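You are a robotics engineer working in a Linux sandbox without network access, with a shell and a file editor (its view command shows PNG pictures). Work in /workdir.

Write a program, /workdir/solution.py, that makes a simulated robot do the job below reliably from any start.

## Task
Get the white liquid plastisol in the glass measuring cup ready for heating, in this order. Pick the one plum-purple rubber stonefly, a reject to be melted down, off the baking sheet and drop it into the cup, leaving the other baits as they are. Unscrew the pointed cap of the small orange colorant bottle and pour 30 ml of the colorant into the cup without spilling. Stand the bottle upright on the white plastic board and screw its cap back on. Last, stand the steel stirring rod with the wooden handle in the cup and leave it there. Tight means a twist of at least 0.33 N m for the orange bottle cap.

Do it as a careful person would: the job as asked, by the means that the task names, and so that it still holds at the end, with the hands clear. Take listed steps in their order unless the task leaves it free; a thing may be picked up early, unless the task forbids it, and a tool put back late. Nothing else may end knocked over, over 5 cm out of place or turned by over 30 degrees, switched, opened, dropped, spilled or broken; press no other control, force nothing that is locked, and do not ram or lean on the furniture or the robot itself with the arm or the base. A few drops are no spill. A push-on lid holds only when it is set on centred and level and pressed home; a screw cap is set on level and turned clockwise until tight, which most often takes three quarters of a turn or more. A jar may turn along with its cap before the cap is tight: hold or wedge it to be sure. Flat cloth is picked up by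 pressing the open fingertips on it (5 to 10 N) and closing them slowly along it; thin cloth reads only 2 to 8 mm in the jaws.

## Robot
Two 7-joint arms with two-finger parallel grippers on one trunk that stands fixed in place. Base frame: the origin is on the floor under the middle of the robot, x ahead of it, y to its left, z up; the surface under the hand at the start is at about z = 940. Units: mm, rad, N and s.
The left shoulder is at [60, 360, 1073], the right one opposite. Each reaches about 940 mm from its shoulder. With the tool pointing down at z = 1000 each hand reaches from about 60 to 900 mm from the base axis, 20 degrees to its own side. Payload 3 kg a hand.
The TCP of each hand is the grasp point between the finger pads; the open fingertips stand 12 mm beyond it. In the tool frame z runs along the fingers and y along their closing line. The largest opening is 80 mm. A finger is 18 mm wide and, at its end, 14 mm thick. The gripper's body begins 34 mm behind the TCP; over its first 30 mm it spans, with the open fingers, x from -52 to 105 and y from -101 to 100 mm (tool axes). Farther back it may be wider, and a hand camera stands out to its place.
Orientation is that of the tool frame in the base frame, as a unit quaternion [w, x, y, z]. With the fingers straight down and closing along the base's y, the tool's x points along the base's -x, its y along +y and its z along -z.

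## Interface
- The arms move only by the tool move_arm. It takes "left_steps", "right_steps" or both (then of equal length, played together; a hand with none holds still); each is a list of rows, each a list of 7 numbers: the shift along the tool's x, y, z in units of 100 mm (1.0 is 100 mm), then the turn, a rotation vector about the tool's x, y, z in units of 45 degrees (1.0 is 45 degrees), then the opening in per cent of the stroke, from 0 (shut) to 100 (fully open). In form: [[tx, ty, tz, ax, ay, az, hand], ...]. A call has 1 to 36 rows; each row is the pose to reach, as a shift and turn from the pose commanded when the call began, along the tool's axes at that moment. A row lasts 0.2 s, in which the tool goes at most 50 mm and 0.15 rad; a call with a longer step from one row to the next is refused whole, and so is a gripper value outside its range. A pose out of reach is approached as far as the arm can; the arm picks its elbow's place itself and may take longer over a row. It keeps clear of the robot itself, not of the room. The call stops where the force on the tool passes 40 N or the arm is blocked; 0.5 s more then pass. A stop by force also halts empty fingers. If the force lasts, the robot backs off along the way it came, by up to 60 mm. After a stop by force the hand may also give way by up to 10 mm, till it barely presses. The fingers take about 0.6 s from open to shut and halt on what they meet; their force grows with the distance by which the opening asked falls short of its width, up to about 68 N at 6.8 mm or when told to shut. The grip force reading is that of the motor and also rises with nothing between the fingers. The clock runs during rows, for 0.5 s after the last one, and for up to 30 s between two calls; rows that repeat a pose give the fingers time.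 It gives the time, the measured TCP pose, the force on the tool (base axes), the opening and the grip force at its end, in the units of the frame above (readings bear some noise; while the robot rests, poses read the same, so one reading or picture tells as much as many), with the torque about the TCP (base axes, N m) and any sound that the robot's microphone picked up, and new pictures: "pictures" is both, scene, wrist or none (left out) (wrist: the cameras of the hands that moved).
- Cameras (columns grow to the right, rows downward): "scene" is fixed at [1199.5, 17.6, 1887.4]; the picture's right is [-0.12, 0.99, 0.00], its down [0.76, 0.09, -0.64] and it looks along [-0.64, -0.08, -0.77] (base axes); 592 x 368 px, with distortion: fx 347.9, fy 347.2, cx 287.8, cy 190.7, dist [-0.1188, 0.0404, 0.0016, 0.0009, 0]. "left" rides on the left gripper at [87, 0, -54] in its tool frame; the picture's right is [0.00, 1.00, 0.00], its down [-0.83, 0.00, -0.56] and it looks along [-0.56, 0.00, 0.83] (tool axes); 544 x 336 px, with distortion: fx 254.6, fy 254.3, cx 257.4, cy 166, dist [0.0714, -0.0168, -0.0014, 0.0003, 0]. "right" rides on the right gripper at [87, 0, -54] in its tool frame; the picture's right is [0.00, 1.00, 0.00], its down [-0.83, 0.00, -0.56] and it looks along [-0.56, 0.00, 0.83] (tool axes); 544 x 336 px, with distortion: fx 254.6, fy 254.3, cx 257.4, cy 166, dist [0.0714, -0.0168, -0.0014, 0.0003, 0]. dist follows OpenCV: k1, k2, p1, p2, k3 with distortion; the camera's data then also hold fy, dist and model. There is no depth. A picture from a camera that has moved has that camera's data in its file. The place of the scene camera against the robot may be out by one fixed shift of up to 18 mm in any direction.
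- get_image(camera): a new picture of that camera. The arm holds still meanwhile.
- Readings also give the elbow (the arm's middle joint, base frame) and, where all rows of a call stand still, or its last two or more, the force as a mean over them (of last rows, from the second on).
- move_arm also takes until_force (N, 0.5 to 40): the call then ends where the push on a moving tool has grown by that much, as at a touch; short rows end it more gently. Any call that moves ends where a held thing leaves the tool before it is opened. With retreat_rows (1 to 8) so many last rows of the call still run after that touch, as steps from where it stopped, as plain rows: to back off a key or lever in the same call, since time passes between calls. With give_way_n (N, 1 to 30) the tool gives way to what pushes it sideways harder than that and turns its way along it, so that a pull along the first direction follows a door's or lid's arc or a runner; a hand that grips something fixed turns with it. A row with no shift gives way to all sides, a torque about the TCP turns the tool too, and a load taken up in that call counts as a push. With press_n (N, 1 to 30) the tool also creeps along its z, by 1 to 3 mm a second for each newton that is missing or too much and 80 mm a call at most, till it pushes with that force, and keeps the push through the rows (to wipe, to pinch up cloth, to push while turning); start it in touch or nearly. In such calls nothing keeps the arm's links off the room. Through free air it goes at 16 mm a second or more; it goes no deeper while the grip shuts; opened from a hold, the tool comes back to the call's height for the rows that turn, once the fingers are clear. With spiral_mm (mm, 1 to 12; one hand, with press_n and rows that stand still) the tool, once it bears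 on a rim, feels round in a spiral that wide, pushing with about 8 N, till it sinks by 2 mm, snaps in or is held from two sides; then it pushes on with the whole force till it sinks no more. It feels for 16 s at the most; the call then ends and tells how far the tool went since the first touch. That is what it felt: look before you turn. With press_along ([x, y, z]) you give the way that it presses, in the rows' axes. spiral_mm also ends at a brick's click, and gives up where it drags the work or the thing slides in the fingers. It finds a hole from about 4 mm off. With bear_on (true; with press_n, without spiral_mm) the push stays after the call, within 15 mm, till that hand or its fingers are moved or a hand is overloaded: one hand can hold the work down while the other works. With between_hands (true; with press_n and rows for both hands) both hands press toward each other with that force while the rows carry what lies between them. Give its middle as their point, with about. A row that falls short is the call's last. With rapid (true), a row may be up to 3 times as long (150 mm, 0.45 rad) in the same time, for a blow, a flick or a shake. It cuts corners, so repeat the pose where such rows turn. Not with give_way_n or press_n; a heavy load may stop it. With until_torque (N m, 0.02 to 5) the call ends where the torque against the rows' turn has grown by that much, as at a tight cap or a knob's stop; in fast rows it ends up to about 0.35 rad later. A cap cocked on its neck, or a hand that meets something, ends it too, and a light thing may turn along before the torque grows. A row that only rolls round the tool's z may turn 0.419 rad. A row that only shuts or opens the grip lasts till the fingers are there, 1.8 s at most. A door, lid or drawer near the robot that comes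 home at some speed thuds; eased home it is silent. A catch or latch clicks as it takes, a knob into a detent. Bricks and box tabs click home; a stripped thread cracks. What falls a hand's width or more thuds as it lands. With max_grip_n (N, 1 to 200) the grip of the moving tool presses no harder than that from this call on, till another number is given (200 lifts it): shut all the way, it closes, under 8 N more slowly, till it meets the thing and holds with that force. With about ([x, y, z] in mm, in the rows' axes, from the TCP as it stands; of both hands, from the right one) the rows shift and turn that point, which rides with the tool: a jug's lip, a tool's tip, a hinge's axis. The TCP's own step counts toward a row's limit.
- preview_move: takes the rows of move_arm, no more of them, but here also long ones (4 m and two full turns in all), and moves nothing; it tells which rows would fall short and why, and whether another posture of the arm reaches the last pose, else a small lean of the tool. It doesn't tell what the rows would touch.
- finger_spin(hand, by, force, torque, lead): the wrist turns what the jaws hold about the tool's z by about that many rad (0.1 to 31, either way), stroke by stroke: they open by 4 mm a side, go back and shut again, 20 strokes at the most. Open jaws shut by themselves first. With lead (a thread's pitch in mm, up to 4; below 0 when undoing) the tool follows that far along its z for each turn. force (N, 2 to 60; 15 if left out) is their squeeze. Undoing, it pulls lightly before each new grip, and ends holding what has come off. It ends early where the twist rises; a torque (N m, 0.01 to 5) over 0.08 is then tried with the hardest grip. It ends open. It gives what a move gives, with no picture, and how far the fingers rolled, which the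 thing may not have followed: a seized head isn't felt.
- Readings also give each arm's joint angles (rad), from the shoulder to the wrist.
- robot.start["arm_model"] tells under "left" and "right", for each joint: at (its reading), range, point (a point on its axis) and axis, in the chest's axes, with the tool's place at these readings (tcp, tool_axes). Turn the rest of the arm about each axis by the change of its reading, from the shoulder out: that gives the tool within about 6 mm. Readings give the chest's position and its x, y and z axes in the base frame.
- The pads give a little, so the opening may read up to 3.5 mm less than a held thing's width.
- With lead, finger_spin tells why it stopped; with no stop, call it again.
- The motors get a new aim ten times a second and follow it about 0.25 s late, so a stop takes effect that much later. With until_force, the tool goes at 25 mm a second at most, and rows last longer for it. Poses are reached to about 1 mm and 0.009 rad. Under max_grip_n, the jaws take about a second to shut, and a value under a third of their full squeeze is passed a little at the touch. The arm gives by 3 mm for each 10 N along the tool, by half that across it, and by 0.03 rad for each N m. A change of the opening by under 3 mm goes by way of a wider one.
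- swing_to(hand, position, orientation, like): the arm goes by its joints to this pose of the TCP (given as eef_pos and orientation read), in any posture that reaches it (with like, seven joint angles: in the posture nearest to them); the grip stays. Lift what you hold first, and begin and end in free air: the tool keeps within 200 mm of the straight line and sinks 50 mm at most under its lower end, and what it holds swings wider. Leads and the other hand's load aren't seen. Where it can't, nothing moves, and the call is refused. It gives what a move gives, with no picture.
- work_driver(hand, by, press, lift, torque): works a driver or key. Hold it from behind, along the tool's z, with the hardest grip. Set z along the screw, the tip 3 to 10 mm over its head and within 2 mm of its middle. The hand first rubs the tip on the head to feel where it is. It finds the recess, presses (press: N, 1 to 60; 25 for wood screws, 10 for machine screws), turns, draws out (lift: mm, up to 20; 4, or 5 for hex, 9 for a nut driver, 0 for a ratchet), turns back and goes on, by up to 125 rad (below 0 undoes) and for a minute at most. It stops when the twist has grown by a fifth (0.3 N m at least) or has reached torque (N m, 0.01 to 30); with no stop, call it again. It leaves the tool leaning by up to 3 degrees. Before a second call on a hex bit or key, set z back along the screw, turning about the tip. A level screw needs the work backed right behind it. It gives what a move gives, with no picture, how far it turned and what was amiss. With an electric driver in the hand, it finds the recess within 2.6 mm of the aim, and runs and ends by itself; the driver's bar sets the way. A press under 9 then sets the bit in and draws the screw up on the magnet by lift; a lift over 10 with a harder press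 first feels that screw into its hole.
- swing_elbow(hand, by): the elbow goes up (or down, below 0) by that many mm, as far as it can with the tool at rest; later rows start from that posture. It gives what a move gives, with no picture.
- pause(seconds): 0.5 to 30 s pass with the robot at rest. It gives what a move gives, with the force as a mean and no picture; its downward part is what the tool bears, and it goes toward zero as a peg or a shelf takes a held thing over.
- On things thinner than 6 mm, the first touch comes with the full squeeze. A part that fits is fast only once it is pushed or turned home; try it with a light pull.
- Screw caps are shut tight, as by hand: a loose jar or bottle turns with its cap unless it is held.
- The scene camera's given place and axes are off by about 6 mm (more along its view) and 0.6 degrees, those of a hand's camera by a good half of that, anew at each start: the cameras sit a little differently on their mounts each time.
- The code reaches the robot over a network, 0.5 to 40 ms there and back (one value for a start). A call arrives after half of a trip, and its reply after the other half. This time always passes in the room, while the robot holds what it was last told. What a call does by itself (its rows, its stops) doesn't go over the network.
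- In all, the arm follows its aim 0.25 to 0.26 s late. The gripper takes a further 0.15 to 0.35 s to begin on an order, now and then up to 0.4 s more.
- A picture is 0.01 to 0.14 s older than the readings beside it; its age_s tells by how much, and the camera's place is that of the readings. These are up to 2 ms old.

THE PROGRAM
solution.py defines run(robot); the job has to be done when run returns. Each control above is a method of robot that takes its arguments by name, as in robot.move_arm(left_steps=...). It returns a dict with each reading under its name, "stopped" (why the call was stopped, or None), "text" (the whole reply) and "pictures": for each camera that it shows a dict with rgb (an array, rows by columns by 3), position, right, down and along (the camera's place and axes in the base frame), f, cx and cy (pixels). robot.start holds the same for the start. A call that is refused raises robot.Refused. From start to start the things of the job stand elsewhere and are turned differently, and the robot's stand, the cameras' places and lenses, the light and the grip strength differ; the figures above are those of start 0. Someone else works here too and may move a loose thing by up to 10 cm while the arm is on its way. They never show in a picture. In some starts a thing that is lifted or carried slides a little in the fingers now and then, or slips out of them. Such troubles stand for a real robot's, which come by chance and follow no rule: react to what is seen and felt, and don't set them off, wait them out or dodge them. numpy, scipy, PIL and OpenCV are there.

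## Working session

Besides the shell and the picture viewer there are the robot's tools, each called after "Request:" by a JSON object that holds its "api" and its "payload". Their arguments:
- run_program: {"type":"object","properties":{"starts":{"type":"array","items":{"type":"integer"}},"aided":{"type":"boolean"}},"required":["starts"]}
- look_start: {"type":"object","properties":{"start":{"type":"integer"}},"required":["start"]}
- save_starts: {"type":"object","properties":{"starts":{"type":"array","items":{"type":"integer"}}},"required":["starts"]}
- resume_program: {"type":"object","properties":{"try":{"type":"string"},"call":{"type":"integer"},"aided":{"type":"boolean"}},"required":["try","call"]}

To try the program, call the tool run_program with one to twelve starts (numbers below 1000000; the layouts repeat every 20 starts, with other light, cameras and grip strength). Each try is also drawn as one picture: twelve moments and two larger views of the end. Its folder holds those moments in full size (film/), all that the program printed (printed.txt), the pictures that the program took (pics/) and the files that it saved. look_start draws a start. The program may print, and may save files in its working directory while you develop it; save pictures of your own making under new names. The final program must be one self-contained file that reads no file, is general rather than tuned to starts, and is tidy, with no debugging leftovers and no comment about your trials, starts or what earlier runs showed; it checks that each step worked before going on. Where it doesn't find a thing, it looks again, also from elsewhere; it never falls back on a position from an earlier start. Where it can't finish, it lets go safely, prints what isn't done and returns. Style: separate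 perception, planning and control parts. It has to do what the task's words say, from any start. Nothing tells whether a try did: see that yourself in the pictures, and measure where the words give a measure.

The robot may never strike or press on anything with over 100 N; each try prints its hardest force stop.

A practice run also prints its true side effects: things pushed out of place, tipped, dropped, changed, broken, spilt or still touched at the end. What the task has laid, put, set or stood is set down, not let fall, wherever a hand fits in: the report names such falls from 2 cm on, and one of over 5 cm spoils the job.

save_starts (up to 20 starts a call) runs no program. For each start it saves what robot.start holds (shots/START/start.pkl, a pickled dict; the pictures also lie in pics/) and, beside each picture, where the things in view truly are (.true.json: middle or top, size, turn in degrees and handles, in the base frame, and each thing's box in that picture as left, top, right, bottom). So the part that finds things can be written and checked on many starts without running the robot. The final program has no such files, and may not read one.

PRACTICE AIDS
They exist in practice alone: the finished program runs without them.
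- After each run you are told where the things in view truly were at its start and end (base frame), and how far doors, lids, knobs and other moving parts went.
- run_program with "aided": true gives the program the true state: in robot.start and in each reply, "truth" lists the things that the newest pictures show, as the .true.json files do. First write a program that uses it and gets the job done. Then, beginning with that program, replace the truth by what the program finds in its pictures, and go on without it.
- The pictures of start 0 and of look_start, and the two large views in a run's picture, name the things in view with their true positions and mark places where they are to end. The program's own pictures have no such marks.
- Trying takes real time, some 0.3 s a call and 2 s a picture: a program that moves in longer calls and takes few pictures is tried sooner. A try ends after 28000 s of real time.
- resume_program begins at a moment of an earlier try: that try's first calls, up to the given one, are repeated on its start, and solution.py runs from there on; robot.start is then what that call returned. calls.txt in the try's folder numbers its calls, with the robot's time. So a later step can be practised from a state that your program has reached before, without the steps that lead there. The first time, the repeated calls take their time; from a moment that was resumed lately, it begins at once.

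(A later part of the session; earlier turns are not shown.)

```bash
cd /workdir; cat src/p3_hand.py
```

```text
# ========================================= Control ==========================================

ROW_TIME, ROW_SHIFT, ROW_TURN, MOST_ROWS = 0.2, 48.0, 0.145, 36


class Setback(Exception):
    """Something did not go as planned."""


class Rig:
    """The robot and its newest readings."""

    def __init__(self, robot):
        self.robot, self.reading = robot, dict(robot.start)

    def call(self, control, **arguments):
        try:
            reply = getattr(self.robot, control)(**arguments)
        except self.robot.Refused as refusal:
            raise Setback(f"{control} was refused: {refusal}") from refusal
        self.reading.update(reply)
        return reply


class Hand:
    """One arm with its gripper and its camera."""

    def __init__(self, rig, side):
        self.rig, self.side = rig, side
        self.model = ArmModel(rig.reading, side)
        self.mount_error, self.opening, self.near_yaw = np.zeros(6), WIDE_OPEN, 0.0
        self.rest = None        # the pose in which what the fingers hold can be set down

    def read(self, name):
        return np.array(self.rig.reading[f"{self.side}_{name}"], float)

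    @property
    def gap(self):
        return float(self.read("finger_gap"))

    @property
    def position(self):
        return self.read("eef_pos")

    @property
    def axes(self):
        return Rotation.from_quat(np.roll(self.read("orientation"), -1)).as_matrix()

    @property
    def pose(self):
        axes = self.axes
        yaw = self.near_yaw + wrap(bearing(axes[:, 1]) - np.pi / 2 - self.near_yaw)
        return Pose(self.position, yaw, float(np.arctan2(axes[2, 0], -axes[2, 2])))

    def holds(self, width):
        """Whether the fingers are shut on a thing of that width, for which their pads give a little."""
        return abs(self.gap - width + 0.8) < 2.8

    def send(self, steps, **options):
        """One call with a row for each step, which is a shift and a turn in the tool's axes."""
        rows = [np.r_[step[:3] / 100, step[3:] / deg(45), 100 * self.opening / WIDE_OPEN].tolist() for step in steps]
        return self.rig.call("move_arm", **{f"{self.side}_steps": rows}, **options)

    def play(self, path, **options):
        """Play the poses, one a row. Returns why the robot stopped on the way, or None."""
        while path:
            position, axes, steps = self.position, self.axes, []
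            for pose in path:
                turn = Rotation.from_matrix(axes.T @ pose.axes).as_rotvec()
                if steps and np.linalg.norm(turn) > 2.0:
                    break
                steps.append(np.r_[(pose.position - position) @ axes, turn])
            parts = int(max(np.linalg.norm(steps[0][:3]) / ROW_SHIFT, np.linalg.norm(steps[0][3:]) / ROW_TURN)) + 1
            lead_in = [steps[0] * part / parts for part in range(1, parts)]
            steps = steps[:MOST_ROWS - len(lead_in)]
            reply = self.send(lead_in + steps, **options)
            self.near_yaw, path = path[len(steps) // 2].yaw, path[len(steps):]
            if reply["stopped"]:
                return reply["stopped"]
        return None

    def line(self, poses, speed, turn_speed):
        path = [self.pose]
        for pose in poses:
            last = path[-1]
            time = max(np.linalg.norm(pose.position - last.position) / speed,
                       np.hypot(pose.yaw - last.yaw, pose.tilt - last.tilt) / turn_speed)
            count = int(time / ROW_TIME) + 1
            path += [last.towards(pose, (row + 1) / count) for row in range(count)]
        return path[1:] + path[-1:]

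    def move(self, *poses, speed=210.0, turn_speed=0.6, slack=8.0):
        """Go through the poses on straight lines, ending within slack of the last."""
        stop = self.play(self.line(poses, speed, turn_speed))
        miss = np.linalg.norm(self.position - poses[-1].position)
        if stop or miss > slack:
            raise Setback(f"the {self.side} hand ended {miss:.0f} mm short ({stop or 'out of reach'})")

    def reach(self, *poses, **speeds):
        """Move, and then make up for the small miss that a long move leaves."""
        self.move(*poses, **speeds)
        for _ in range(3):
            if np.linalg.norm(self.position - poses[-1].position) > 0.7:
                self.move(poses[-1])

    def swing(self, pose, joints):
        """Go by the joints to the pose, into the posture nearest to the given one."""
        orientation = np.roll(Rotation.from_matrix(pose.axes).as_quat(), 1)
        reply = self.rig.call("swing_to", hand=self.side, position=pose.position.tolist(),
                              orientation=orientation.tolist(), like=joints.tolist())
        self.near_yaw = pose.yaw
        if reply["stopped"]:
            raise Setback(f"the {self.side} arm was stopped ({reply['stopped']})")

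    def feel(self, *poses, force=4.0, speed=20.0, turn_speed=0.2):
        """Go slowly through the poses till the hand touches something; returns whether it did."""
        stop = self.play(self.line(poses, speed, turn_speed), until_force=force)
        if stop and "force" not in stop:
            raise Setback(f"the {self.side} hand was stopped ({stop})")
        return bool(stop)

    def spiral(self, force, width):
        """Press along the fingers and feel round for a hole."""
        self.send(np.zeros((3, 6)), press_n=force, spiral_mm=width)

    def grip(self, opening, force=200.0):
        """Bring the fingers to the opening (0 shuts them on what is there); returns their gap."""
        self.opening = opening
        self.send(np.zeros((1, 6)), max_grip_n=force)
        return self.gap

    def release(self, opening):
        """Ease the grip and then open it in two steps, so that the pads do not flick what they held."""
        self.grip(min(self.grip(0.0, 4.0) + 6, opening))
        if opening > self.opening + 3:
            self.grip(opening)

    def spin(self, by, force, torque):
        """Turn a cap along its thread; returns the robot's account of it and how far the fingers rolled."""
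        reply = self.rig.call("finger_spin", hand=self.side, by=by, force=force, torque=torque, lead=np.copysign(3.0, by))
        self.near_yaw = self.model.outward(self.position) + self.model.mirror * self.read("joint angles")[6]
        return reply["text"], float(reply["fingers rolled"])

    def look(self):
        return View(self.rig.call("get_image", camera=self.side)["pictures"][self.side], self.gap, self.mount_error)

    def rise(self, z=TRAVEL_Z):
        if self.position[2] < z - 5:
            self.move(self.pose.at(z), speed=150.0, slack=8.0 + max(z - TRAVEL_Z, 0))

    def look_from(self, place, yaw, tilt):
        self.rise()
        self.move(camera_pose(place, yaw, tilt), slack=60.0)
        return self.look()

    def look_down(self, place):
        return self.look_from(place, *plan_look_down(self.model, place, self.pose.yaw))

    def park(self):
        """Take the arm out of the other's way, with its elbow up."""
        rest = Pose(np.array([450.0, self.model.mirror * 360.0, TABLE_Z + 330]), 0.0)
        if np.linalg.norm(self.position - rest.position) > 20:
            self.rise(TRAVEL_Z + 110)
            self.swing(rest, self.model.solve(rest))

    def hover(self, pose):
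        """Go to a pose close over the table, by way of the travelling height unless the hand is nearly there."""
        if apart(self.position, pose.position) > 15 or abs(self.pose.yaw - pose.yaw) > 0.3:
            self.rise()
            self.move(pose.at(TRAVEL_Z))
        self.move(pose, speed=150.0)

    def pinch(self, grip, force, sounding=0.0):
        """Lower the fingers to the grip, or to the surface within sounding under it, and shut them gently.

        Returns their gap, or None if they came down on something.
        """
        self.reach(grip.moved(30 * UP), speed=120.0)
        if self.feel(grip.moved(-sounding * UP), force=3.0, speed=10.0):
            if self.position[2] > grip.position[2] + 3:
                return None
            self.move(self.pose.moved(1.2 * UP))
        self.rest = self.pose
        return self.grip(0.0, force)

    def set_down(self):
        """Put what the fingers hold on its resting place, and leave it there."""
        rest, self.rest = self.rest, None
        if rest is not None and self.gap > 1.5:
            if apart(self.position, rest.position) > 15 or abs(self.pose.yaw - rest.yaw) > 0.1:
                self.rise(np.clip(self.position[2] + 130, TRAVEL_Z, TRAVEL_Z + 145))
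                self.move(rest.at(self.position[2]), speed=150.0)
            self.move(rest.at(min(self.position[2], rest.position[2] + 70)), speed=120.0)
            self.feel(rest.moved(-6 * UP), force=2.5, speed=20.0)
            self.release(min(self.gap + 20, WIDE_OPEN))
        self.rise()
```

```bash
cd /workdir; sed -n 1,420p src/p4_job.py
```

```text
# ========================================== The job ==========================================

# Where each camera looks from to search the work top: its place, and the hand's yaw and tilt in degrees.
VIEWPOINTS = {
    "left": [((400, 170, 1330), 0, 25), ((520, 200, 1300), 75, 25),
             ((600, 230, 1270), 0, 5), ((560, 260, 1290), -80, 20)],
    "right": [((430, -175, 1330), 0, 25), ((500, -230, 1300), 90, 25),
              ((620, -250, 1310), 0, 5), ((560, -180, 1290), -70, 20)],
}
SEARCH_STEPS = [(0, 0, 0), (0, 0, 80), (0, 110, 40), (110, 0, 40), (0, -110, 40), (-110, 0, 40)]
LOOK_Z = TABLE_Z + 288.0
COLORANT_ML, CAP_TORQUE = 30.0, 0.5
LEVEL_TRUST = 0.7       # the weight of the level seen in the cup against what the pouring time should give


def persist(step, tries=4):
    """Run the step, again after a setback."""
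    for attempt in range(tries):
        try:
            return step()
        except Setback as setback:
            if attempt == tries - 1:
                raise
            print(f"Trying again: {setback}.")


class Job:
    """The steps of the job and what is known of the things."""

    def __init__(self, robot):
        self.rig = Rig(robot)
        self.left, self.right = Hand(self.rig, "left"), Hand(self.rig, "right")
        self.cup = self.cup_handle = self.board = self.tub = self.fly = self.bottle = self.rod = self.stand = None
        self.cap = None     # where the cap was last put or seen while it is off the bottle
        self.survey_views, self.snags = {}, []

    def other(self, hand):
        return self.right if hand is self.left else self.left

    def obstacles(self, with_bottle=True):
        posts = cup_posts(self.cup, self.cup_handle)
        if self.tub is not None:
            posts.append(post(self.tub, TUB_RADIUS, TUB_HEIGHT))
        if with_bottle:
            posts.append(post(self.bottle, BOTTLE_RADIUS, self.bottle[2] - TABLE_Z + BOTTLE_HEIGHT))
        return posts

    def let_go(self):
        """Set down whatever the hands hold, and take them out of the way."""
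        left, right = self.left, self.right
        steps = [right.park, left.set_down, left.park, right.set_down, right.park]
        if right.rest is None:
            steps.insert(0, lambda: right.release(CAP_OPENING))
        for step in steps:
            try:
                step()
            except Setback as setback:
                print(f"While letting go: {setback}.")

    # ---- Looking ----

    @staticmethod
    def views(hand, near):
        """Views down from the place near, if there is one, and from round it; then from the viewpoints."""
        for step in SEARCH_STEPS if near is not None else ():
            place = np.clip(near + step, [330, -450, LOOK_Z], [720, 450, LOOK_Z + 140])
            if hand.model.solve(camera_pose(place, *plan_look_down(hand.model, place, hand.pose.yaw))) is not None:
                yield hand.look_down(place)
        for place, yaw, tilt in VIEWPOINTS[hand.side]:
            yield hand.look_from(place, deg(yaw), deg(tilt))

    def search(self, name, find, hands, near=None):
        """What find makes of the first new view that shows the thing, and that view."""
        for hand in hands:
            if len(hands) > 1:
                self.other(hand).park()
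            for view in self.views(hand, near):
                found = find(view)
                if found is not None:
                    return found, view
        raise Setback(f"{name} is not to be seen")

    def recall(self, name, find, side, order):
        """What find makes of the survey's views, or else of new ones."""
        for index in order:
            found = find(self.survey_views[side][index])
            if found is not None:
                return found
        hand = self.left if side == "left" else self.right
        found, _ = self.search(name, find, (hand, self.other(hand)))
        self.other(hand).park()
        return found

    def survey(self):
        """Calibrate both hand cameras and find the things that the arms must keep clear of."""
        for hand in (self.right, self.left):
            self.other(hand).park()
            hand.opening = 0.0
            views = list(self.views(hand, None))
            error = find_mount_error(views)
            hand.mount_error = np.zeros(6) if error is None else error
            for view in views:
                view.correct(hand.mount_error)
            self.survey_views[hand.side] = views
        tubs = (find_tub(self.survey_views["left"][index]) for index in (2, 3, 1))
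        self.tub = next((axis for axis in tubs if axis is not None), None)
        self.board = self.recall("the board", find_board, "right", (2, 0, 1, 3))
        self.bottle = self.recall("the bottle", find_bottle, "right", (0, 1, 3))
        self.right.park()
        sightings = [find_cup(view) for views in self.survey_views.values() for view in views[:2]]
        self.cup = max(sightings, key=lambda found: found[1])[0]
        self.measure_cup()

    def measure_cup(self, height=320.0):
        """Find the cup's axis and handle from straight above; returns the view."""
        for _ in range(4):
            view = self.left.look_down(self.cup + height * UP)
            axis = clear_cup(view, self.cup, 160.0)
            if axis is not None and apart(axis, self.cup) < 35:
                self.cup, self.cup_handle = axis, find_cup_handle(view, axis)
                return view
            if axis is None:
                axis, _ = self.search("the cup", clear_cup, (self.left,))
            self.cup = axis
        raise Setback("the cup is not to be seen from above")

    def follow_cup(self, pose_over_cup):
        """Bring the left hand to its pose over the cup, wherever the cup now stands; returns the view from there."""
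        hand = self.left
        for _ in range(4):
            pose = pose_over_cup()
            hand.reach(pose, speed=110.0, turn_speed=0.3)
            view = hand.look()
            if shows_cup_at(view, self.cup):
                return view
            sightings = []
            for side in (-70, 70):
                hand.move(pose.moved(side * pose.axes[:, 1] + 70 * UP), speed=110.0, slack=40.0)
                sightings.append(find_cup(hand.look(), self.cup, 140.0))
            self.cup = max(sightings, key=lambda found: found[1])[0]
        raise Setback("the cup is not under the hand")

    # ---- The stonefly ----

    def drop_fly(self):
        self.fly = self.recall("the plum stonefly", self.find_fly, "left", (2, 1, 0, 3))
        persist(self.carry_fly, 6)

    def find_fly(self, view):
        return find_fly(view, self.cup)

    def carry_fly(self):
        hand = self.left
        hand.set_down()
        hand.grip(FLY_OPENING)
        grip = self.hover_over_fly()
        if hand.pinch(grip, 20.0, sounding=9.0) is None:
            self.snags += [post(point, 1.0, SHEET_RIM) for point in fingertips(grip, hand.gap)]
            raise Setback("the fingers came down on something beside the stonefly")
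        hand.move(hand.pose.moved(30 * UP), speed=100.0)
        if not shows_fly_in_fingers(hand.look()):
            raise Setback("the stonefly is not in the fingers")
        self.measure_cup()
        yaw = hand.pose.yaw
        if not shows_fly_in_fingers(self.follow_cup(lambda: Pose(self.cup + (CUP_HEIGHT + 40) * UP, yaw))):
            raise Setback("the stonefly has slipped out of the fingers")
        if hand.feel(hand.pose.at(TABLE_Z + CUP_HEIGHT - 25 + hand.gap / 2), speed=25.0):
            raise Setback("the hand met the cup")
        hand.grip(max(FLY_OPENING, hand.gap + 10))
        if shows_fly_in_fingers(self.measure_cup()):
            raise Setback("the stonefly clings to the fingers")
        hand.rest = None

    def hover_over_fly(self):
        """Bring the open fingers close over the fly, following it if it lies elsewhere; returns the grip."""
        hand, clutter, settled = self.left, [], False
        for _ in range(7):
            plan = plan_fly_grip(hand.model, self.fly, self.obstacles() + self.snags + clutter)
            if plan is None:
                raise Setback("there is no room to grip the stonefly")
            grip, hand.opening = plan
            hand.hover(grip.moved(45 * UP))
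            if settled:
                return grip
            view = hand.look()
            seen = self.find_fly(view)
            if seen is None:
                seen, _ = self.search("the plum stonefly", self.find_fly, (hand,), at_height(self.fly.point, LOOK_Z))
                settled = apart(seen.point, self.fly.point) < 6
            else:
                settled = apart(seen.point, self.fly.point) < 2.5 and abs(np.sin(seen.yaw - self.fly.yaw)) < 0.2
                clutter = [post(point, 1.0, 12.0) for point in find_clutter(view, seen)]
            self.fly = seen
        raise Setback("the stonefly cannot be made out steadily")

    # ---- Opening the bottle ----

    def open_bottle(self):
        self.left.park()
        self.choose_stand((1, -1))
        persist(self.hand_bottle_over)
        persist(self.unscrew, 3)
        self.withdraw_bottle()
        self.right.set_down()

    def choose_stand(self, hand_sides):
        self.board, _ = self.search("the board", find_board, (self.right,), self.board.point + [-60, 10, 400])
        stand = plan_stand(self.left.model, self.right.model, self.board, self.obstacles(with_bottle=False), hand_sides)
        if stand is None:
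            raise Setback("the cup leaves the arm no room to stand the bottle on the board")
        self.stand = stand

    def hand_bottle_over(self):
        """The right hand lifts the bottle by its cap, and the left hand takes its body."""
        left, right, hold = self.left, self.right, self.stand.pose.at(HANDOVER_Z)
        left.park()
        right.set_down()
        self.take_bottle_by_cap()
        offer = Pose(hold.position + (CAP_GRIP - BODY_GRIP) * UP, right.model.unwound(hold.yaw - np.pi / 2, hold.position))
        right.move(right.pose.at(offer.position[2]), speed=120.0)
        right.reach(offer, speed=160.0)
        if not right.holds(2 * CAP_RADIUS):
            raise Setback("the bottle has slipped out of the fingers")
        hold = Pose(right.position - (CAP_GRIP - BODY_GRIP) * UP, hold.yaw, hold.tilt)
        waiting, before = hold.shifted([50, 0, -150]), hold.shifted([0, 0, -70])
        left.swing(*plan_level_wait(left.model, self.stand.hand_side))
        left.opening = WIDE_OPEN
        left.move(waiting)
        left.reach(before, speed=120.0)
        left.reach(hold, speed=70.0)
        left.grip(0.0)
        if not left.holds(2 * BOTTLE_RADIUS):
            left.release(WIDE_OPEN)
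            left.move(before, waiting)
            raise Setback("the left hand has not got the bottle")
        left.rest, right.rest = self.stand.pose, None

    def take_bottle_by_cap(self):
        """Find the bottle from two opposite sides, which cancels the camera's error, and grip its cap from above."""
        hand, found = self.right, []
        hand.opening = CAP_OPENING
        for yaw in deg([190, 10, 190, 10, 100]):
            hover = Pose(self.bottle + (BOTTLE_HEIGHT + 26) * UP, yaw)
            hand.move(hover.moved(25 * UP), hover)
            base = find_bottle(hand.look(), self.bottle, 130.0)
            found = found + [base] if base is not None and apart(base, self.bottle) < 25 else []
            if base is None:
                base, _ = self.search("the bottle", find_bottle, (hand,))
            self.bottle = base
            if len(found) > 1 and apart(found[-1], found[-2]) < 9:
                break
        else:
            raise Setback("the bottle cannot be made out steadily")
        self.bottle = np.mean(found[-2:], axis=0)
        grip = Pose(self.bottle + CAP_GRIP * UP, hand.pose.yaw)
        hand.reach(grip.moved(40 * UP), speed=80.0)
        if hand.feel(grip, speed=25.0):
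            raise Setback("the fingers came down on the bottle")
        hand.rest = grip
        hand.grip(0.0)
        if not hand.holds(2 * CAP_RADIUS):
            raise Setback("the fingers have not got the bottle's cap")

    def bottle_in_hand(self):
        """The base and the axis of the bottle in the left hand's axes."""
        hand, base, axis = self.left, np.array([-BODY_GRIP, 0, 0]), np.array([1.0, 0, 0])
        if not hand.holds(2 * BOTTLE_RADIUS):
            raise Setback("the bottle has slipped out of the fingers")
        seen_base, seen_axis, share = find_in_fingers(hand.look(), hand.position, hand.axes, base, axis)
        if share < 0.35:
            return base, axis
        mouth = seen_base + MOUTH_HEIGHT * seen_axis
        axis = seen_axis if abs(seen_axis[2]) > deg(7) else axis
        return mouth - MOUTH_HEIGHT * axis, axis

    def unscrew(self):
        """Turn the cap off with the right hand, and lift it clear of the neck."""
        left, right = self.left, self.right
        right.grip(CAP_OPENING - 10)
        on_cap = Pose(right.position, right.model.unwound(left.pose.yaw, right.position))
        right.move(on_cap)
        account, _ = right.spin(-12.0, 40.0, 1.0)
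        if "come off" not in account:
            right.grip(CAP_OPENING)
            right.move(on_cap.moved(70 * UP))
            base, axis = self.bottle_in_hand()
            on_cap = Pose(left.pose.point(base + (CAP_GRIP + 1) * axis), on_cap.yaw)
            right.reach(on_cap.moved(40 * UP), on_cap, speed=60.0)
            raise Setback("the cap has not come off")
        right.opening, right.rest = 0.0, self.cap_rest()
        self.cap = Cap(at_height(right.rest.position, self.board.point[2]), None)
        right.move_unless_dropped(right.pose.moved(35 * UP), speed=60.0)

    def bottle_wait(self):
        return plan_level_wait(self.left.model, self.stand.hand_side)[0]

    def withdraw_bottle(self):
        """Take the bottle up and back, out of the right hand's way."""
        high = self.left.pose.at(HANDOVER_Z)
        self.left.move(high, high.shifted([0, 0, -70]), high.shifted([50, 0, -150]), self.bottle_wait(), speed=130.0)

    # ---- The loose cap ----

    def cap_pose(self, poses, beside_bottle, margin=5.0):
        """The first of the right hand's poses with room, if need be beside the bottle as it is held on the board."""
        posts, balls, stand = self.obstacles(with_bottle=False), np.zeros((0, 4)), self.stand
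        if beside_bottle:
            posts.append(post(stand.pose.position, BOTTLE_RADIUS, BOARD_HEIGHT + MOUTH_HEIGHT))
            balls = swept_balls(self.left.model, [stand.pose], stand.joints, 2 * BOTTLE_RADIUS)
        return first_free(self.right.model, poses, posts, balls, margin)

    def cap_rest(self):
        rest = self.cap_pose(cap_rests(self.right.model, self.board), beside_bottle=True, margin=20.0)
        if rest is None:
            raise Setback("there is no room for the cap on the board")
        return rest

    def cap_is_ready(self):
        """Whether the cap stands where it can be gripped while the bottle stands on the board."""
        return self.cap.side is None and self.cap_pose(cap_grips(self.right.model, self.cap), True) is not None

    def search_cap(self):
        self.cap, _ = self.search("the cap", find_cap, (self.right,), at_height(self.cap.point, LOOK_Z))

    def tidy_cap(self):
        """See that the cap is ready to be picked up later; if it has fallen or been moved, stand it on its rest."""
        hand = self.right
        hand.set_down()
        self.search_cap()
        if not self.cap_is_ready():
            rest = self.cap_rest()
            self.take_cap(beside_bottle=False)
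            hand.rest = rest if self.cap.side is None else self.cap_pose(cap_rightings(rest), False) or rest
            hand.set_down()
            self.cap = Cap(at_height(rest.position, self.board.point[2]), None)
            raise Setback("the cap had to be stood on the board anew")

    def take_cap(self, beside_bottle):
        """Bring the open fingers close over the cap, following it if it is elsewhere, and grip it."""
        hand, settled = self.right, False
        hand.opening = CAP_OPENING
        for _ in range(6):
            grip = self.cap_pose(cap_grips(hand.model, self.cap), beside_bottle)
            if grip is None or beside_bottle and self.cap.side is not None:
                raise Setback("the cap cannot be gripped where it is")
            hand.hover(grip.moved(60 * UP))
            if settled:
                break
            expected, self.cap = self.cap, find_cap(hand.look()) or self.cap
            if self.cap is expected:
                self.search_cap()
            settled = apart(self.cap.point, expected.point) < 5 and (self.cap.side is None) == (expected.side is None)
        else:
            raise Setback("the cap cannot be made out steadily")
        if hand.pinch(grip, 8.0, sounding=14.0 if self.cap.side is None else 0.0) is not None:
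            hand.grip(0.0)
        if not hand.holds(2 * CAP_RADIUS):
            raise Setback("the fingers have not got the cap")

    # ---- Pouring ----

    def pour(self):
        """Pour most of the colorant, and then what the level in the cup shows to be missing."""
        hand = self.left
        base, axis = self.bottle_in_hand()
        yaw = hand.model.outward(self.cup) + self.stand.hand_side * deg(100)

        def tipped(pitch):
            return pour_pose(self.cup, yaw, deg(pitch), base, axis)

        hand.move(tipped(20).moved(40 * UP), tipped(45), tipped(60), speed=150.0)
        level, poured = persist(lambda: self.ready_to_pour(tipped), 3), 0.0
        for goal in (COLORANT_ML - 10, COLORANT_ML, COLORANT_ML):
            if poured < goal - 3.5:
                self.tip_out(tipped, goal - poured)
                seen = None if level is None else added_volume(level, find_level(self.right.look(), self.cup))
                if seen is None or seen < poured + 2:
                    print(f"The level in the cup cannot be read; by the pouring time {goal:.0f} ml have run.")
                    poured = goal
                else:
                    print(f"The level in the cup has risen by {seen:.1f} ml in all.")
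                    poured = goal + LEVEL_TRUST * (seen - goal)
        self.leave_gauge()
        hand.move(tipped(60), tipped(45), tipped(20).moved(40 * UP), self.bottle_wait(), speed=150.0)

    def tip_out(self, tipped, volume):
        hand = self.left
        stop = hand.play([tipped(pitch) for pitch in plan_tipping(volume)])
        if stop:
            hand.move(tipped(READY_PITCH), turn_speed=0.7)
            raise Setback(f"the pouring hand was stopped ({stop})")
        self.rig.call("pause", seconds=2.0)

    def ready_to_pour(self, tipped):
        """Tip the bottle over the cup till it nearly runs; returns the level as the right camera sees it, or None."""
        left, right, level = self.left, self.right, None
        self.follow_cup(lambda: tipped(READY_PITCH))
        poses = [tipped(pitch) for pitch in (60, READY_PITCH, STEEPEST_PITCH)]
        swept = swept_balls(left.model, poses, left.read("joint angles"), left.gap)
        gauge = plan_gauge(right.model, self.cup, self.cup_handle, self.obstacles(with_bottle=False), swept)
        if gauge is not None:
            try:
                right.opening = 0.0
                right.move(gauge.moved(110 * UP), slack=20.0)
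                right.reach(gauge, speed=120.0)
                level = find_level(right.look(), self.cup)
            except Setback:
                self.leave_gauge()
        if not shows_cup_at(left.look(), self.cup):
            self.leave_gauge()
            raise Setback("the cup is no longer under the bottle")
        return level

    def leave_gauge(self):
        self.right.rise(TRAVEL_Z + 60)
        self.right.move(Pose(self.board.point + [-90, -130, 290], deg(20)), slack=60.0)

    # ---- Closing the bottle ----

    def stand_bottle(self):
```

```bash
cd /workdir; sed -n 420,630p src/p4_job.py
```

```text
    def stand_bottle(self):
        hand = self.left
        persist(self.tidy_cap, 6)
        if self.lower_bottle() < self.board.point[2] - 7:
            self.withdraw_bottle()
            self.choose_stand((self.stand.hand_side,))
            persist(self.tidy_cap, 6)
            self.lower_bottle()
        hand.release(2 * BOTTLE_RADIUS + 6)
        self.rig.call("pause", seconds=1.0)
        hand.grip(0.0, 6.0)
        hand.grip(0.0)
        seen = find_standing_bottle(hand.look(), at_height(hand.position, self.board.point[2]))
        if not hand.holds(2 * BOTTLE_RADIUS):
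            raise Setback("the bottle is not standing between the fingers")
        along_pads = heading(hand.pose.yaw)
        depth = 0.0 if seen is None else (seen - hand.position) @ along_pads
        self.bottle = at_height(hand.position + depth * along_pads, self.board.point[2])

    def lower_bottle(self):
        """Lower the bottle upright over its place till it meets something; returns the height of its base."""
        hand, stand = self.left, self.stand.pose
        self.right.park()
        hand.move(stand.at(HANDOVER_Z), speed=150.0)
        base, axis = self.bottle_in_hand()
        standing = Pose.placing(base, at_height(stand.position, self.board.point[2]), stand.yaw,
                                stand.tilt + np.clip(np.arctan2(axis[2], axis[0]), -0.12, 0.12))
        hand.move(standing.moved(22 * UP), speed=90.0)
        if not hand.feel(standing.moved(-18 * UP), speed=15.0):
            raise Setback("the bottle has not met the board")
        hand.rest = hand.pose
        return hand.pose.point(base)[2]

    def close_bottle(self):
        left, right = self.left, self.right
        persist(self.screw_cap_on, 6)
        right.grip(CAP_OPENING)
        right.move(right.pose.moved(60 * UP), speed=100.0)
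        right.park()
        left.release(WIDE_OPEN)
        left.rest = None
        back = left.pose.shifted([0, 0, -12])
        left.move(back, back.at(TRAVEL_Z + 50), speed=100.0)
        left.move(self.bottle_wait())
        left.park()
        self.search("the capped bottle on the board", lambda view: find_bottle(view, self.bottle, 30.0), (right,),
                    self.bottle + [-30, -60, 360])
        right.park()

    def screw_cap_on(self):
        left, right = self.left, self.right
        if self.cap is None:
            self.unscrew()
        if not right.holds(2 * CAP_RADIUS):
            right.rest = None
            right.rise()
            if not self.cap_is_ready():
                right.park()
                self.withdraw_bottle()
                self.stand_bottle()
            self.take_cap(beside_bottle=True)
        over = Pose(self.bottle + (BOTTLE_HEIGHT + 20) * UP, right.model.unwound(left.pose.yaw + deg(10), self.bottle))
        right.rise(over.position[2])
        right.move(over.moved(40 * UP), over)
        self.seat_cap(over)
        right.release(TURNING_OPENING)
        self.cap = right.rest = None
        self.tighten_cap(Pose(at_height((right.position + self.bottle) / 2, self.bottle[2] + CAP_GRIP + 2.5), over.yaw))

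    def tighten_cap(self, on_cap):
        """Turn the seated cap till it is tight; a cap that is tight within half a turn is cocked on its neck."""
        hand, total, tight = self.right, 0.0, False
        hand.reach(on_cap.at(hand.position[2]), on_cap, speed=60.0)
        for _ in range(3):
            account, rolled = hand.spin(14.0, 25.0, CAP_TORQUE)
            total, tight = total + rolled, "rose to the torque" in account
            if tight and total >= 3.0:
                return
            hand.grip(TURNING_OPENING)
            hand.reach(on_cap.at(hand.position[2]), on_cap, speed=60.0)
            if tight:
                break
        raise Setback("the cap has not gone on straight and tight")

    def seat_cap(self, over):
        """Feel the height of the mouth with the cap held off centre, then feel the cap down over the neck."""
        hand, lowest = self.right, self.bottle[2] + CAP_GRIP - 8
        beside = over.shifted([0, 6, 0])
        hand.reach(beside.at(self.bottle[2] + CAP_GRIP + 19), speed=60.0)
        if not hand.feel(beside.at(lowest), force=2.0, speed=8.0):
            raise Setback("the cap has not met the bottle")
        mouth = hand.position[2]
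        for x, y in ((0, 0), (4, 0), (-4, 0), (0, 4), (0, -4)):
            aim = over.shifted([x, y, 0])
            hand.move(hand.pose.at(mouth + 3))
            hand.reach(aim.at(mouth + 3))
            hand.feel(aim.at(lowest), force=2.0, speed=8.0)
            if hand.position[2] > mouth - 3:
                hand.spiral(force=5.0, width=4.0)
            if hand.position[2] < mouth - 3:
                return
        raise Setback("the cap does not go over the neck")

    # ---- The rod ----

    def stand_rod(self):
        self.rod = self.recall("the rod", find_rod, "left", (0, 1, 2, 3))
        persist(self.carry_rod, 7)
        self.left.park()

    def carry_rod(self):
        hand = self.left
        hand.set_down()
        self.measure_cup()
        way = self.choose_rod_grip(HANDLE_WAYS)
        if way is None:
            self.shift_rod()
            way = self.choose_rod_grip(HANDLE_WAYS)
        if way is None:
            raise Setback("there is no room to grip the rod's handle")
        grip = self.take_rod(way, ROD_HANDLE_WIDTH)
        hand.rise(TRAVEL_Z + 60)
        self.measure_cup(400.0)
        if not hand.holds(ROD_HANDLE_WIDTH):
            raise Setback("the rod has slipped out of the fingers")
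        path = plan_rod_entry(hand.model, self.cup, self.cup_handle, self.rod, grip)
        if path is None:
            raise Setback("the arm cannot bring the rod into the cup")
        self.lower_rod(*path)
        hand.grip(ROD_OPENING)
        hand.rest = None
        self.rig.call("pause", seconds=1.0)
        hand.move(hand.pose.shifted([0, 0, -70]), speed=90.0)
        hand.move(Pose(hand.position + 110 * UP, hand.pose.yaw, deg(25)), slack=40.0)
        for offset in ((0, 0, 420), (0, 60, 440), (60, -30, 440)):
            if standing_rod_score(hand.look_down(self.cup + offset), self.cup) > 0.7:
                return
        raise Setback("the rod is not to be seen standing in the cup")

    def choose_rod_grip(self, ways):
        """Find the rod from straight above; returns the best of the ways to grip it, or None."""
        for _ in range(5):
            rod, view = self.search("the rod", find_rod, (self.left,), at_height(self.rod.point, LOOK_Z))
            settled, self.rod = apart(rod.point, self.rod.point) < 25, rod
            if settled:
                return clearest_rod_grip(self.left.model, rod, ways, self.obstacles() + self.snags, find_free_table(view))
        raise Setback("the rod cannot be made out steadily")

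    def take_rod(self, way, width):
        """Grip the lying rod where it has that width; returns the hand's pose."""
        hand, grip = self.left, rod_grip(self.left.model, self.rod, *way)
        hand.rise()
        hand.opening = ROD_OPENING
        hand.move(grip.at(TRAVEL_Z))
        if hand.pinch(grip, 8.0) is None:
            self.snags += [post(point, 20.0, SHEET_RIM) for point in fingertips(grip, ROD_OPENING)]
            raise Setback("the fingers came down on something beside the rod")
        if hand.holds(width):
            hand.grip(0.0)
        if not hand.holds(width):
            raise Setback("the rod is not where it was")
        return hand.pose

    def shift_rod(self):
        """Take the rod by its steel and lay it where its handle can be gripped."""
        hand = self.left
        free_table = find_free_table(hand.look_down(at_height(0.8 * self.cup + 0.2 * self.board.point, TABLE_Z + 380)))
        way = self.choose_rod_grip(STEEL_WAYS)
        laid = None if way is None else plan_rod_place(hand.model, self.rod, way, self.obstacles(), free_table)
        if laid is None:
            raise Setback("there is no room to shift the rod")
        height = self.take_rod(way, ROD_STEEL_WIDTH).position[2]
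        self.rod, hand.rest = laid, rod_grip(hand.model, laid, *way).at(height)
        hand.set_down()

    def lower_rod(self, high, above, inside, leaning):
        """Feel the rod down to the cup's floor; if its shaft meets the rim first, slide it on along its length."""
        hand = self.left
        hand.move(Pose(at_height(high.position, TRAVEL_Z + 110), high.yaw), high)
        hand.move(above, speed=100.0)
        hand.feel(inside, leaning, leaning.moved(-25 * UP), force=2.0, speed=25.0)
        if -6 < hand.position[2] - leaning.position[2] < 40:
            hand.feel(hand.pose.moved(25 * (0.5 * heading(leaning.yaw) - UP)), force=2.5, speed=15.0)
        if hand.position[2] > leaning.position[2] + 12:
            raise Setback("the rod does not go down into the cup")


def run(robot):
    job = Job(robot)
    steps = [("finding the things", job.survey),
             ("dropping the stonefly into the cup", job.drop_fly),
             ("unscrewing the cap", job.open_bottle),
             ("pouring the colorant", job.pour),
             ("standing the bottle on the board", job.stand_bottle),
             ("screwing the cap on", job.close_bottle),
             ("standing the rod in the cup", job.stand_rod)]
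    for index, (_, step) in enumerate(steps):
        try:
            step()
        except (Setback, ValueError) as trouble:
            job.let_go()
            print(f"Not done: {'; '.join(name for name, _ in steps[index:])}. Reason: {trouble}.")
            return
    print("Done.")
```

```bash
cd /workdir; cat src/p2_plan.py
```

```text
# ========================================= Planning =========================================

TRAVEL_Z = TABLE_Z + 195.0      # a hand that points down clears all things from this height on
HANDOVER_Z = TABLE_Z + 195.0    # the height at which the left hand takes the bottle from the right
BALL_SLACK = 7.0        # the balls that cover an arm are generous and may overlap an obstacle by this much
BODY_GRIP, CAP_GRIP = 57.0, 131.0       # where the bottle is held, above its base
FLY_OPENING, TURNING_OPENING, ROD_OPENING, CAP_OPENING, WIDE_OPEN = 26.0, 32.0, 34.0, 48.0, 80.0
READY_PITCH, STEEPEST_PITCH = 75.0, 107.0       # degrees from upright: nothing runs out of the bottle yet; it runs fully
POUR_PER_ROW, POUR_LAG = 2.93, 2.5      # ml that run in each row of steep tipping, and that a pour falls short of it


@dataclass
class Pose:
    """A pose of the TCP. At yaw 0 and tilt 0 the fingers point down and close along y; tilt raises the camera."""
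    position: np.ndarray
    yaw: float
    tilt: float = 0.0

    @property
    def axes(self):
        return turned([0, 0, self.yaw]) @ np.diag([-1.0, 1.0, -1.0]) @ turned([0, self.tilt, 0])

    @classmethod
    def placing(cls, in_tool, point, yaw, tilt):
        """The pose that brings a point which rides with the tool to the given point."""
        return cls(point - cls(point, yaw, tilt).axes @ in_tool, yaw, tilt)

    def point(self, in_tool):
        return self.position + np.asarray(in_tool, float) @ self.axes.T

    def moved(self, shift):
        return Pose(self.position + shift, self.yaw, self.tilt)

    def shifted(self, in_tool):
        return Pose(self.point(in_tool), self.yaw, self.tilt)

    def at(self, z):
        return Pose(at_height(self.position, z), self.yaw, self.tilt)

    def towards(self, other, share):
        return Pose(self.position + share * (other.position - self.position),
                    self.yaw + share * (other.yaw - self.yaw), self.tilt + share * (other.tilt - self.tilt))


def camera_pose(place, yaw, tilt):
    return Pose.placing(CAMERA_IN_TOOL, np.asarray(place, float), yaw, tilt)


class ArmModel:
    """Kinematics and rough shape of one arm."""

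    def __init__(self, start, side):
        model, chest = start["arm_model"][side], np.array(start["chest position"], float)
        self.side, self.mirror = side, 1 if side == "left" else -1
        self.zero = np.array(model["at"], float)
        self.low, self.high = np.array(model["range"], float).T
        self.points, self.tcp = np.array(model["point"]) + chest, np.array(model["tcp"]) + chest
        self.directions = np.array(model["axis"]) / np.linalg.norm(model["axis"], axis=1, keepdims=True)
        self.tool_axes = np.array(model["tool_axes"], float).T

    def outward(self, point):
        """The bearing of a point from the shoulder."""
        return bearing(point - self.points[0])

    def unwound(self, yaw, point):
        """The same yaw, by whole turns nearest to the middle of the wrist's range."""
        middle = self.outward(point) + self.mirror * (self.low[6] + self.high[6]) / 2
        return middle + wrap(yaw - middle)

    def chain(self, joints):
        """TCP, tool axes, and a point and the direction of each joint's axis."""
        turn, shift, points, directions = np.eye(3), np.zeros(3), [], []
        for point, direction, angle in zip(self.points, self.directions, joints - self.zero):
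            points.append(turn @ point + shift)
            directions.append(turn @ direction)
            step = cv2.Rodrigues(directions[-1] * angle)[0]
            turn, shift = step @ turn, step @ (shift - points[-1]) + points[-1]
        return turn @ self.tcp + shift, turn @ self.tool_axes, np.array(points), np.array(directions)

    def solve(self, pose, joints=None, margin=0.08):
        """Joint angles for the pose, near the given ones or else with the elbow up; None if out of reach."""
        if joints is None:
            outward = self.outward(pose.position)
            joints = [-self.mirror * outward, 0.3, 0.0, 1.6, 0.0, 1.4, self.mirror * (pose.yaw - outward)]
        joints, axes = np.clip(joints, self.low + margin, self.high - margin), pose.axes
        for _ in range(40):
            tcp, tool_axes, points, directions = self.chain(joints)
            error = np.r_[(pose.position - tcp) / 300, cv2.Rodrigues(axes @ tool_axes.T)[0].ravel()]
            if np.abs(error).max() < 1e-3:
                return joints
            jacobian = np.vstack([np.cross(directions, tcp - points).T / 300, directions.T])
            step = jacobian.T @ np.linalg.solve(jacobian @ jacobian.T + 1e-3 * np.eye(6), error)
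            joints = np.clip(joints + step * min(1.0, 0.4 / np.abs(step).max()), self.low + margin, self.high - margin)
        return None

    def reaches(self, poses, joints=None):
        """Whether the arm can pass through the poses one after the other."""
        for pose in poses:
            joints = self.solve(pose, joints)
            if joints is None:
                return False
        return True

    def link_balls(self, joints):
        """Balls (x, y, z, radius) that cover wrist and forearm."""
        _, _, points, directions = self.chain(joints)
        wrist, side, back = points[4], -self.mirror * directions[5], self.mirror * directions[4]
        balls = [((wrist + points[6]) / 2, 50), (points[3], 75)]
        balls += [(wrist + out * side + length * back, radius) for out, length, radius in (
            (0, 0, 56), (80, 0, 56), (88, 55, 40), (80, 110, 36), (45, 165, 48), (0, 215, 58), (0, 270, 58), (0, 330, 60))]
        return np.array([[*centre, radius] for centre, radius in balls])


def hand_balls(pose, gap):
    """Balls (x, y, z, radius) that cover fingers, gripper body, camera and last link."""
    finger = (7, 4, 9), (9, -8, 11), (14, -22, 13)
    balls = [(0, side * (gap / 2 + y), z, radius) for side in (-1, 1) for y, z, radius in finger]
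    balls += [(x, y, z, 16) for x in (-13, 13) for y in np.linspace(-86, 86, 11) for z in (-50, -68, -86)]
    balls += [(-33, 0, -54, 22), (87, 0, -58, 24), (55, 0, -75, 14), (0, -62, -122, 28), (0, 70, -112, 24)]
    balls += [(0, 0, z, 44) for z in (-135, -170, -205, -245)]
    balls = np.array(balls, float)
    return np.c_[pose.point(balls[:, :3]), balls[:, 3]]


def post(point, radius, height):
    """An obstacle: an upright cylinder on the table."""
    return [point[0], point[1], radius, TABLE_Z + height]


def cup_posts(axis, handle):
    return [post(axis + distance * heading(handle), radius, CUP_HEIGHT)
            for distance, radius in ((0, 56), (-42, 24), (62, 10), (75, 10), (88, 10))]


def clearance(balls, posts):
    posts = np.array(posts, float).reshape(-1, 1, 4)
    beside = np.linalg.norm(balls[:, :2] - posts[..., :2], axis=2) - posts[..., 2]
    above = balls[:, 2] - posts[..., 3]
    gaps = np.hypot(np.maximum(beside, 0), np.maximum(above, 0)) + np.minimum(np.maximum(beside, above), 0)
    return float(np.min(gaps - balls[:, 3], initial=np.inf))


def ball_gap(balls, others):
    gaps = np.linalg.norm(balls[:, None, :3] - others[:, :3], axis=2) - balls[:, 3:] - others[:, 3]
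    return float(np.min(gaps, initial=np.inf))


def fingertips(pose, gap):
    return pose.point([[0, side * (gap / 2 + 7), 12] for side in (-1, 1)])


def plan_look_down(model, place, yaw):
    """Yaw and tilt, near the given yaw, with which the camera looks down from the place and the arm is not stretched."""
    def cost(way):
        joints = model.solve(camera_pose(place, *way))
        return np.inf if joints is None else abs(way[0] - yaw) - 6 * min(joints[3], 1.1) - 4 * way[1]

    yaws = model.outward(place) + model.mirror * deg(np.arange(-150, 91, 30))
    return min(product(yaws, deg([25, 10])), key=cost)


def plan_fly_grip(model, fly, posts):
    """The pose and the opening for gripping the fly, as nearly across its body as the obstacles allow; or None."""
    options, skews = [], deg([0, -10, 10, -20, 20, -32, 32, -45, 45, -60, 60, -75, 75, 90, -90])
    for flip, skew, tilt, shift in product((0, np.pi), skews, deg([0, 15, -15, 25, 35]), (0, -4, 4)):
        yaw, opening = model.unwound(fly.yaw + flip + skew, fly.point), max(FLY_OPENING, 52 * abs(np.sin(skew)))
        height = 5 + 12 * np.cos(tilt) + 9 * abs(np.sin(tilt))
        pose = Pose(at_height(fly.point + shift * heading(yaw), TABLE_Z + height), yaw, tilt)
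        room, twist = clearance(hand_balls(pose, opening), posts), abs(yaw - model.outward(fly.point))
        if room > 0:
            options.append((min(room, 10) - 14 * abs(skew) - 20 * abs(tilt) - 2 * abs(shift) - 0.5 * twist, pose, opening))
    for _, pose, opening in sorted(options, key=lambda option: -option[0]):
        if model.reaches([pose.at(TRAVEL_Z), pose]):
            return pose, opening
    return None


@dataclass
class Stand:
    """Where on the board the bottle is stood: the left hand's level pose and its joint angles."""
    pose: Pose
    joints: np.ndarray

    @property
    def hand_side(self):
        """+1 or -1: the side to which the wrist is flipped, which it keeps while it holds the bottle."""
        return np.sign(self.joints[4])


def board_directions(left, board):
    """Along the board toward the left shoulder, and across it toward the baking sheet."""
    toward = heading(board.yaw) * np.sign(heading(board.yaw) @ (left.points[0] - board.point))
    return toward, np.cross(toward, UP)


def stand_room(left, pose, joints, board, posts):
    """How far the left arm stays from the obstacles, the board and the sheet's rim when it holds the bottle there."""
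    hand, links = hand_balls(pose, WIDE_OPEN), left.link_balls(joints)
    low = np.vstack([hand[(hand[:, :3] - pose.position) @ pose.axes[:, 2] < -100], links])
    beside = np.maximum(BOARD_WIDTH / 2 + 5 - (low[:, :3] - board.point) @ board_directions(left, board)[1], 0)
    to_rim = np.hypot(beside, low[:, 2] - TABLE_Z - SHEET_RIM) - low[:, 3] - 3
    to_board = links[:, 2] - links[:, 3] - board.point[2]
    return min(clearance(np.vstack([hand, links]), posts), to_rim.min(), to_board.min())


def plan_stand(left, right, board, posts, hand_sides):
    """Where and how the left hand holds the bottle on the board, clear of all else and in the right's reach; or None."""
    toward, inward = board_directions(left, board)
    options, swings = [], deg(np.arange(10, 61, 5))
    for hand_side, along, across, swing in product(hand_sides, (100, 85, 58, 30), (-68, -35, 0, 35), swings):
        spot = board.point + along * toward + across * inward
        outward = left.outward(spot)
        pose = Pose(spot + BODY_GRIP * UP, outward + hand_side * (np.pi - swing), np.pi / 2)
        if clearance(hand_balls(pose, WIDE_OPEN), posts) < 0:
            continue
        joints = left.solve(pose, [-outward, 0.9, 0.0, 1.1, 2.4 * hand_side, 0.6, 0.5 * hand_side], 0.15)
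        if joints is None or joints[3] < 0.75:
            continue
        room = stand_room(left, pose, joints, board, posts)
        worth = min(room, 35) + 25 * min(joints[3], 1.2) + 3 * hand_side - 0.08 * abs(across) - 0.3 * max(along - 85, 0)
        if room > -BALL_SLACK:
            options.append((worth + 3 * min(room - 5, 0), Stand(pose, joints)))
    for _, stand in sorted(options, key=lambda option: -option[0]):
        over = at_height(stand.pose.position, HANDOVER_Z + CAP_GRIP - BODY_GRIP + 35)
        if right.reaches([Pose(over, right.unwound(stand.pose.yaw, over))]):
            return stand
    return None


def plan_level_wait(left, hand_side):
    """A pose high over the table, and its joint angles, in which the left hand is already level."""
    place = np.array([640.0, 150.0, TABLE_Z + 330])
    pose = Pose(place, left.outward(place) + hand_side * deg(145), np.pi / 2)
    return pose, left.solve(pose, [-left.outward(place), 0.4, 0.0, 1.6, 2.4 * hand_side, 0.6, 0.5 * hand_side])


def first_free(model, poses, posts, other_balls, margin):
    """The first pose to which the hand can come down with that margin from the obstacles and the other arm; or None."""
    def is_clear(balls):
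        return min(clearance(balls, posts), ball_gap(balls, other_balls)) > margin

    for pose in poses:
        if is_clear(np.vstack([hand_balls(pose.moved(lift * UP), CAP_OPENING) for lift in (0, 40, 80, 120)])):
            joints = model.solve(pose)
            if joints is not None and is_clear(model.link_balls(joints)) and model.reaches([pose.at(TRAVEL_Z)], joints):
                return pose
    return None


def cap_grips(right, cap):
    """Poses for gripping the loose cap by its skirt, the better first. A lying one is taken leaning toward its tip."""
    if cap.side is None:
        yaws = right.outward(cap.point) + deg(sorted(range(-150, 151, 20), key=lambda angle: abs(angle - 120)))
        return [Pose(cap.point + 13 * UP, yaw) for yaw in yaws]
    point = cap.point + 4 * heading(cap.side) + 19 * UP
    return [Pose(point, right.unwound(cap.side + np.pi, point), tilt) for tilt in deg([-27, -15, 0, 20])]


def cap_rests(right, board):
    """Poses for standing the cap on the board, from its middle outward."""
    spots = sorted(level_grid(board.point, 80.0, 20.0).reshape(-1, 3), key=lambda spot: apart(spot, board.point))
    return [pose for spot in spots if apart(spot, board.point) < 85 for pose in cap_grips(right, Cap(spot, None))[:5]]


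def cap_rightings(rest):
    """Poses at its rest in which a cap that was gripped lying is nearly upright, so that it settles on its skirt."""
    return [Pose(rest.position, yaw, deg(60)) for yaw in deg([130, 145, 160, 110, 90])]


def pour_pose(cup, yaw, pitch, base, axis):
    """The pose that has the held bottle (base, axis in tool axes) tipped by pitch, its lip over the cup's middle."""
    tilt = np.pi / 2 - pitch + np.arctan2(axis[2], axis[0])
    lip = base + MOUTH_HEIGHT * axis + MOUTH_RADIUS * np.cross(axis, [0, 1, 0])
    pose = Pose.placing(lip, cup, yaw, tilt)
    lowest = min(pose.point(base + height * axis)[2] for height in (0, 100)) - BOTTLE_RADIUS * np.sin(pitch)
    return pose.moved((TABLE_Z + CUP_HEIGHT + 20 - lowest) * UP)


def plan_tipping(volume):
    """The bottle's pitch in degrees, row by row, that pours so many ml. Tipped steeply, it runs at an even rate."""
    start, rate = 92.5, 7.0
    middle = (volume + POUR_LAG) / POUR_PER_ROW / 2 + (start - READY_PITCH) / rate
    rows = np.arange(1, np.ceil(2 * middle) + 2)
    return np.clip(READY_PITCH + rate * (middle - np.abs(rows - middle)), READY_PITCH, STEEPEST_PITCH)


def swept_balls(model, poses, joints, gap):
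    """Balls that cover the arm and its hand in each of the poses."""
    balls = [model.link_balls(joints)]
    for pose in poses:
        solved = model.solve(pose, joints)
        balls += [hand_balls(pose, gap), model.link_balls(joints if solved is None else solved)]
    return np.vstack(balls)


def plan_gauge(right, cup, handle, posts, left_balls):
    """A pose in which the right camera sees the liquid from the side while the left hand pours, or None."""
    best, most = None, -np.inf
    for side, distance in product(deg(np.arange(-130, 21, 10)), (200, 230)):
        place = cup + distance * heading(side) + (LIQUID_HEIGHT + 75) * UP
        pose = camera_pose(place, right.unwound(side + np.pi, place), deg(-35))
        joints = right.solve(pose)
        if joints is None or joints[3] > 2.55 or joints[5] < 0.6:
            continue
        balls = np.vstack([hand_balls(pose, 0), hand_balls(pose.moved(100 * UP), 0), right.link_balls(joints)])
        room = min(clearance(balls, posts), ball_gap(balls, left_balls) - 15)
        worth = min(room, 20) + 30 * min(abs(wrap(side - handle)), deg(50)) - 0.2 * distance - 3 * abs(side - deg(-60))
        if room > 5 and worth > most:
            best, most = pose, worth
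    return best


def rod_path(cup, yaw, rod, grip):
    """Poses of the hand that has gripped the rod: high over the cup, just over it, deep in it, and leaning near the rim."""
    tip = (at_height(rod.point + ROD_STEEL * heading(rod.yaw), TABLE_Z + 4) - grip.position) @ grip.axes
    butt = (at_height(rod.point - ROD_HANDLE * heading(rod.yaw), TABLE_Z + ROD_AXIS_HEIGHT) - grip.position) @ grip.axes
    upright = np.pi / 2 + np.arctan2(butt[2] - tip[2], butt[0] - tip[0])
    stages = (0, CUP_HEIGHT + 45, 25), (0, CUP_HEIGHT + 10, 15), (8, CUP_FLOOR + 36, 17), (20, CUP_FLOOR + 12, 29)
    return [Pose.placing(tip, cup + offset * heading(yaw) + height * UP, yaw, upright - deg(lean))
            for offset, height, lean in stages]


def plan_rod_entry(model, cup, handle, rod, grip):
    """The path on which the gripped rod goes into the cup, or None."""
    for swing in deg([95, 80, 104, 60, 45, -80]):
        yaw = model.outward(cup) + model.mirror * swing
        path = rod_path(cup, yaw, rod, grip)
        if abs(wrap(yaw - handle)) > deg(24) and model.reaches([Pose(path[0].position, yaw)] + path):
            return path
    return None


def rod_grip(model, rod, ahead, flip=0.0, tilt=0.0):
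    """The pose for gripping the lying rod so far ahead of the joint of handle and steel."""
    point = at_height(rod.point + ahead * heading(rod.yaw), TABLE_Z + 15)
    return Pose(point, model.unwound(rod.yaw + flip, point), tilt)


def rod_room(grip, posts):
    return min(clearance(hand_balls(grip.moved(lift * UP), ROD_OPENING), posts) for lift in (0, 25, 50, 75))


def clearest_rod_grip(model, rod, ways, posts, free_table):
    """Of the ways (cost, ahead, flip, tilt) to grip the rod, the best with room for the hand; or None."""
    options = []
    for cost, *way in ways:
        grip = rod_grip(model, rod, *way)
        room, for_fingers = rod_room(grip, posts), free_table(fingertips(grip, ROD_OPENING)).min()
        if room >= 0:
            options.append((cost - min(room, 15) - 0.5 * min(for_fingers, 12), grip, way))
    for _, grip, way in sorted(options, key=lambda option: option[0]):
        if model.reaches([grip.at(TRAVEL_Z), grip]):
            return way
    return None


HANDLE_WAYS = [(0.15 * abs(back - 42) + 10 * abs(tilt - deg(8)), -back, 0.0, -tilt)
               for back, tilt in product((42, 32, 52, 60, 22), deg([8, 0, 15, 22]))]
STEEL_WAYS = [(0.02 * abs(ahead - 60) + 0.1 * flip, ahead, flip, 0.0)
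              for ahead, flip in product(range(20, 136, 15), (0.0, np.pi))]


def plan_rod_place(model, rod, way, posts, free_table):
    """Where the rod, gripped in that way, can be laid so that its handle is free; or None."""
    def room(pose):
        return min(clearance(hand_balls(pose, ROD_OPENING), posts), free_table(fingertips(pose, ROD_OPENING)).min() - 5)

    options, grip, joints = [], rod_grip(model, rod, *way), level_grid(rod.point, 420.0, 20.0).reshape(-1, 3)
    for yaw in deg(np.arange(-180, 180, 20)):
        line = np.arange(-ROD_HANDLE, ROD_STEEL + 1, 10.0)[:, None] * heading(yaw)
        margins = free_table(joints[:, None] + line).min(axis=1)
        for joint, margin in zip(joints[margins > 12], margins[margins > 12]):
            laid = Lying(joint, yaw)
            grips = rod_grip(model, laid, *way), rod_grip(model, laid, -42)
            least = min(margin, *map(room, grips))
            if least > 5:
                cost = 3 * abs(grips[0].yaw - grip.yaw) + 0.02 * apart(joint, rod.point) - min(least, 30)
                options.append((cost, laid, grips))
    for _, laid, grips in sorted(options, key=lambda option: option[0])[:40]:
        if all(model.reaches([pose.at(TRAVEL_Z), pose]) for pose in grips):
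            return laid
    return None
```

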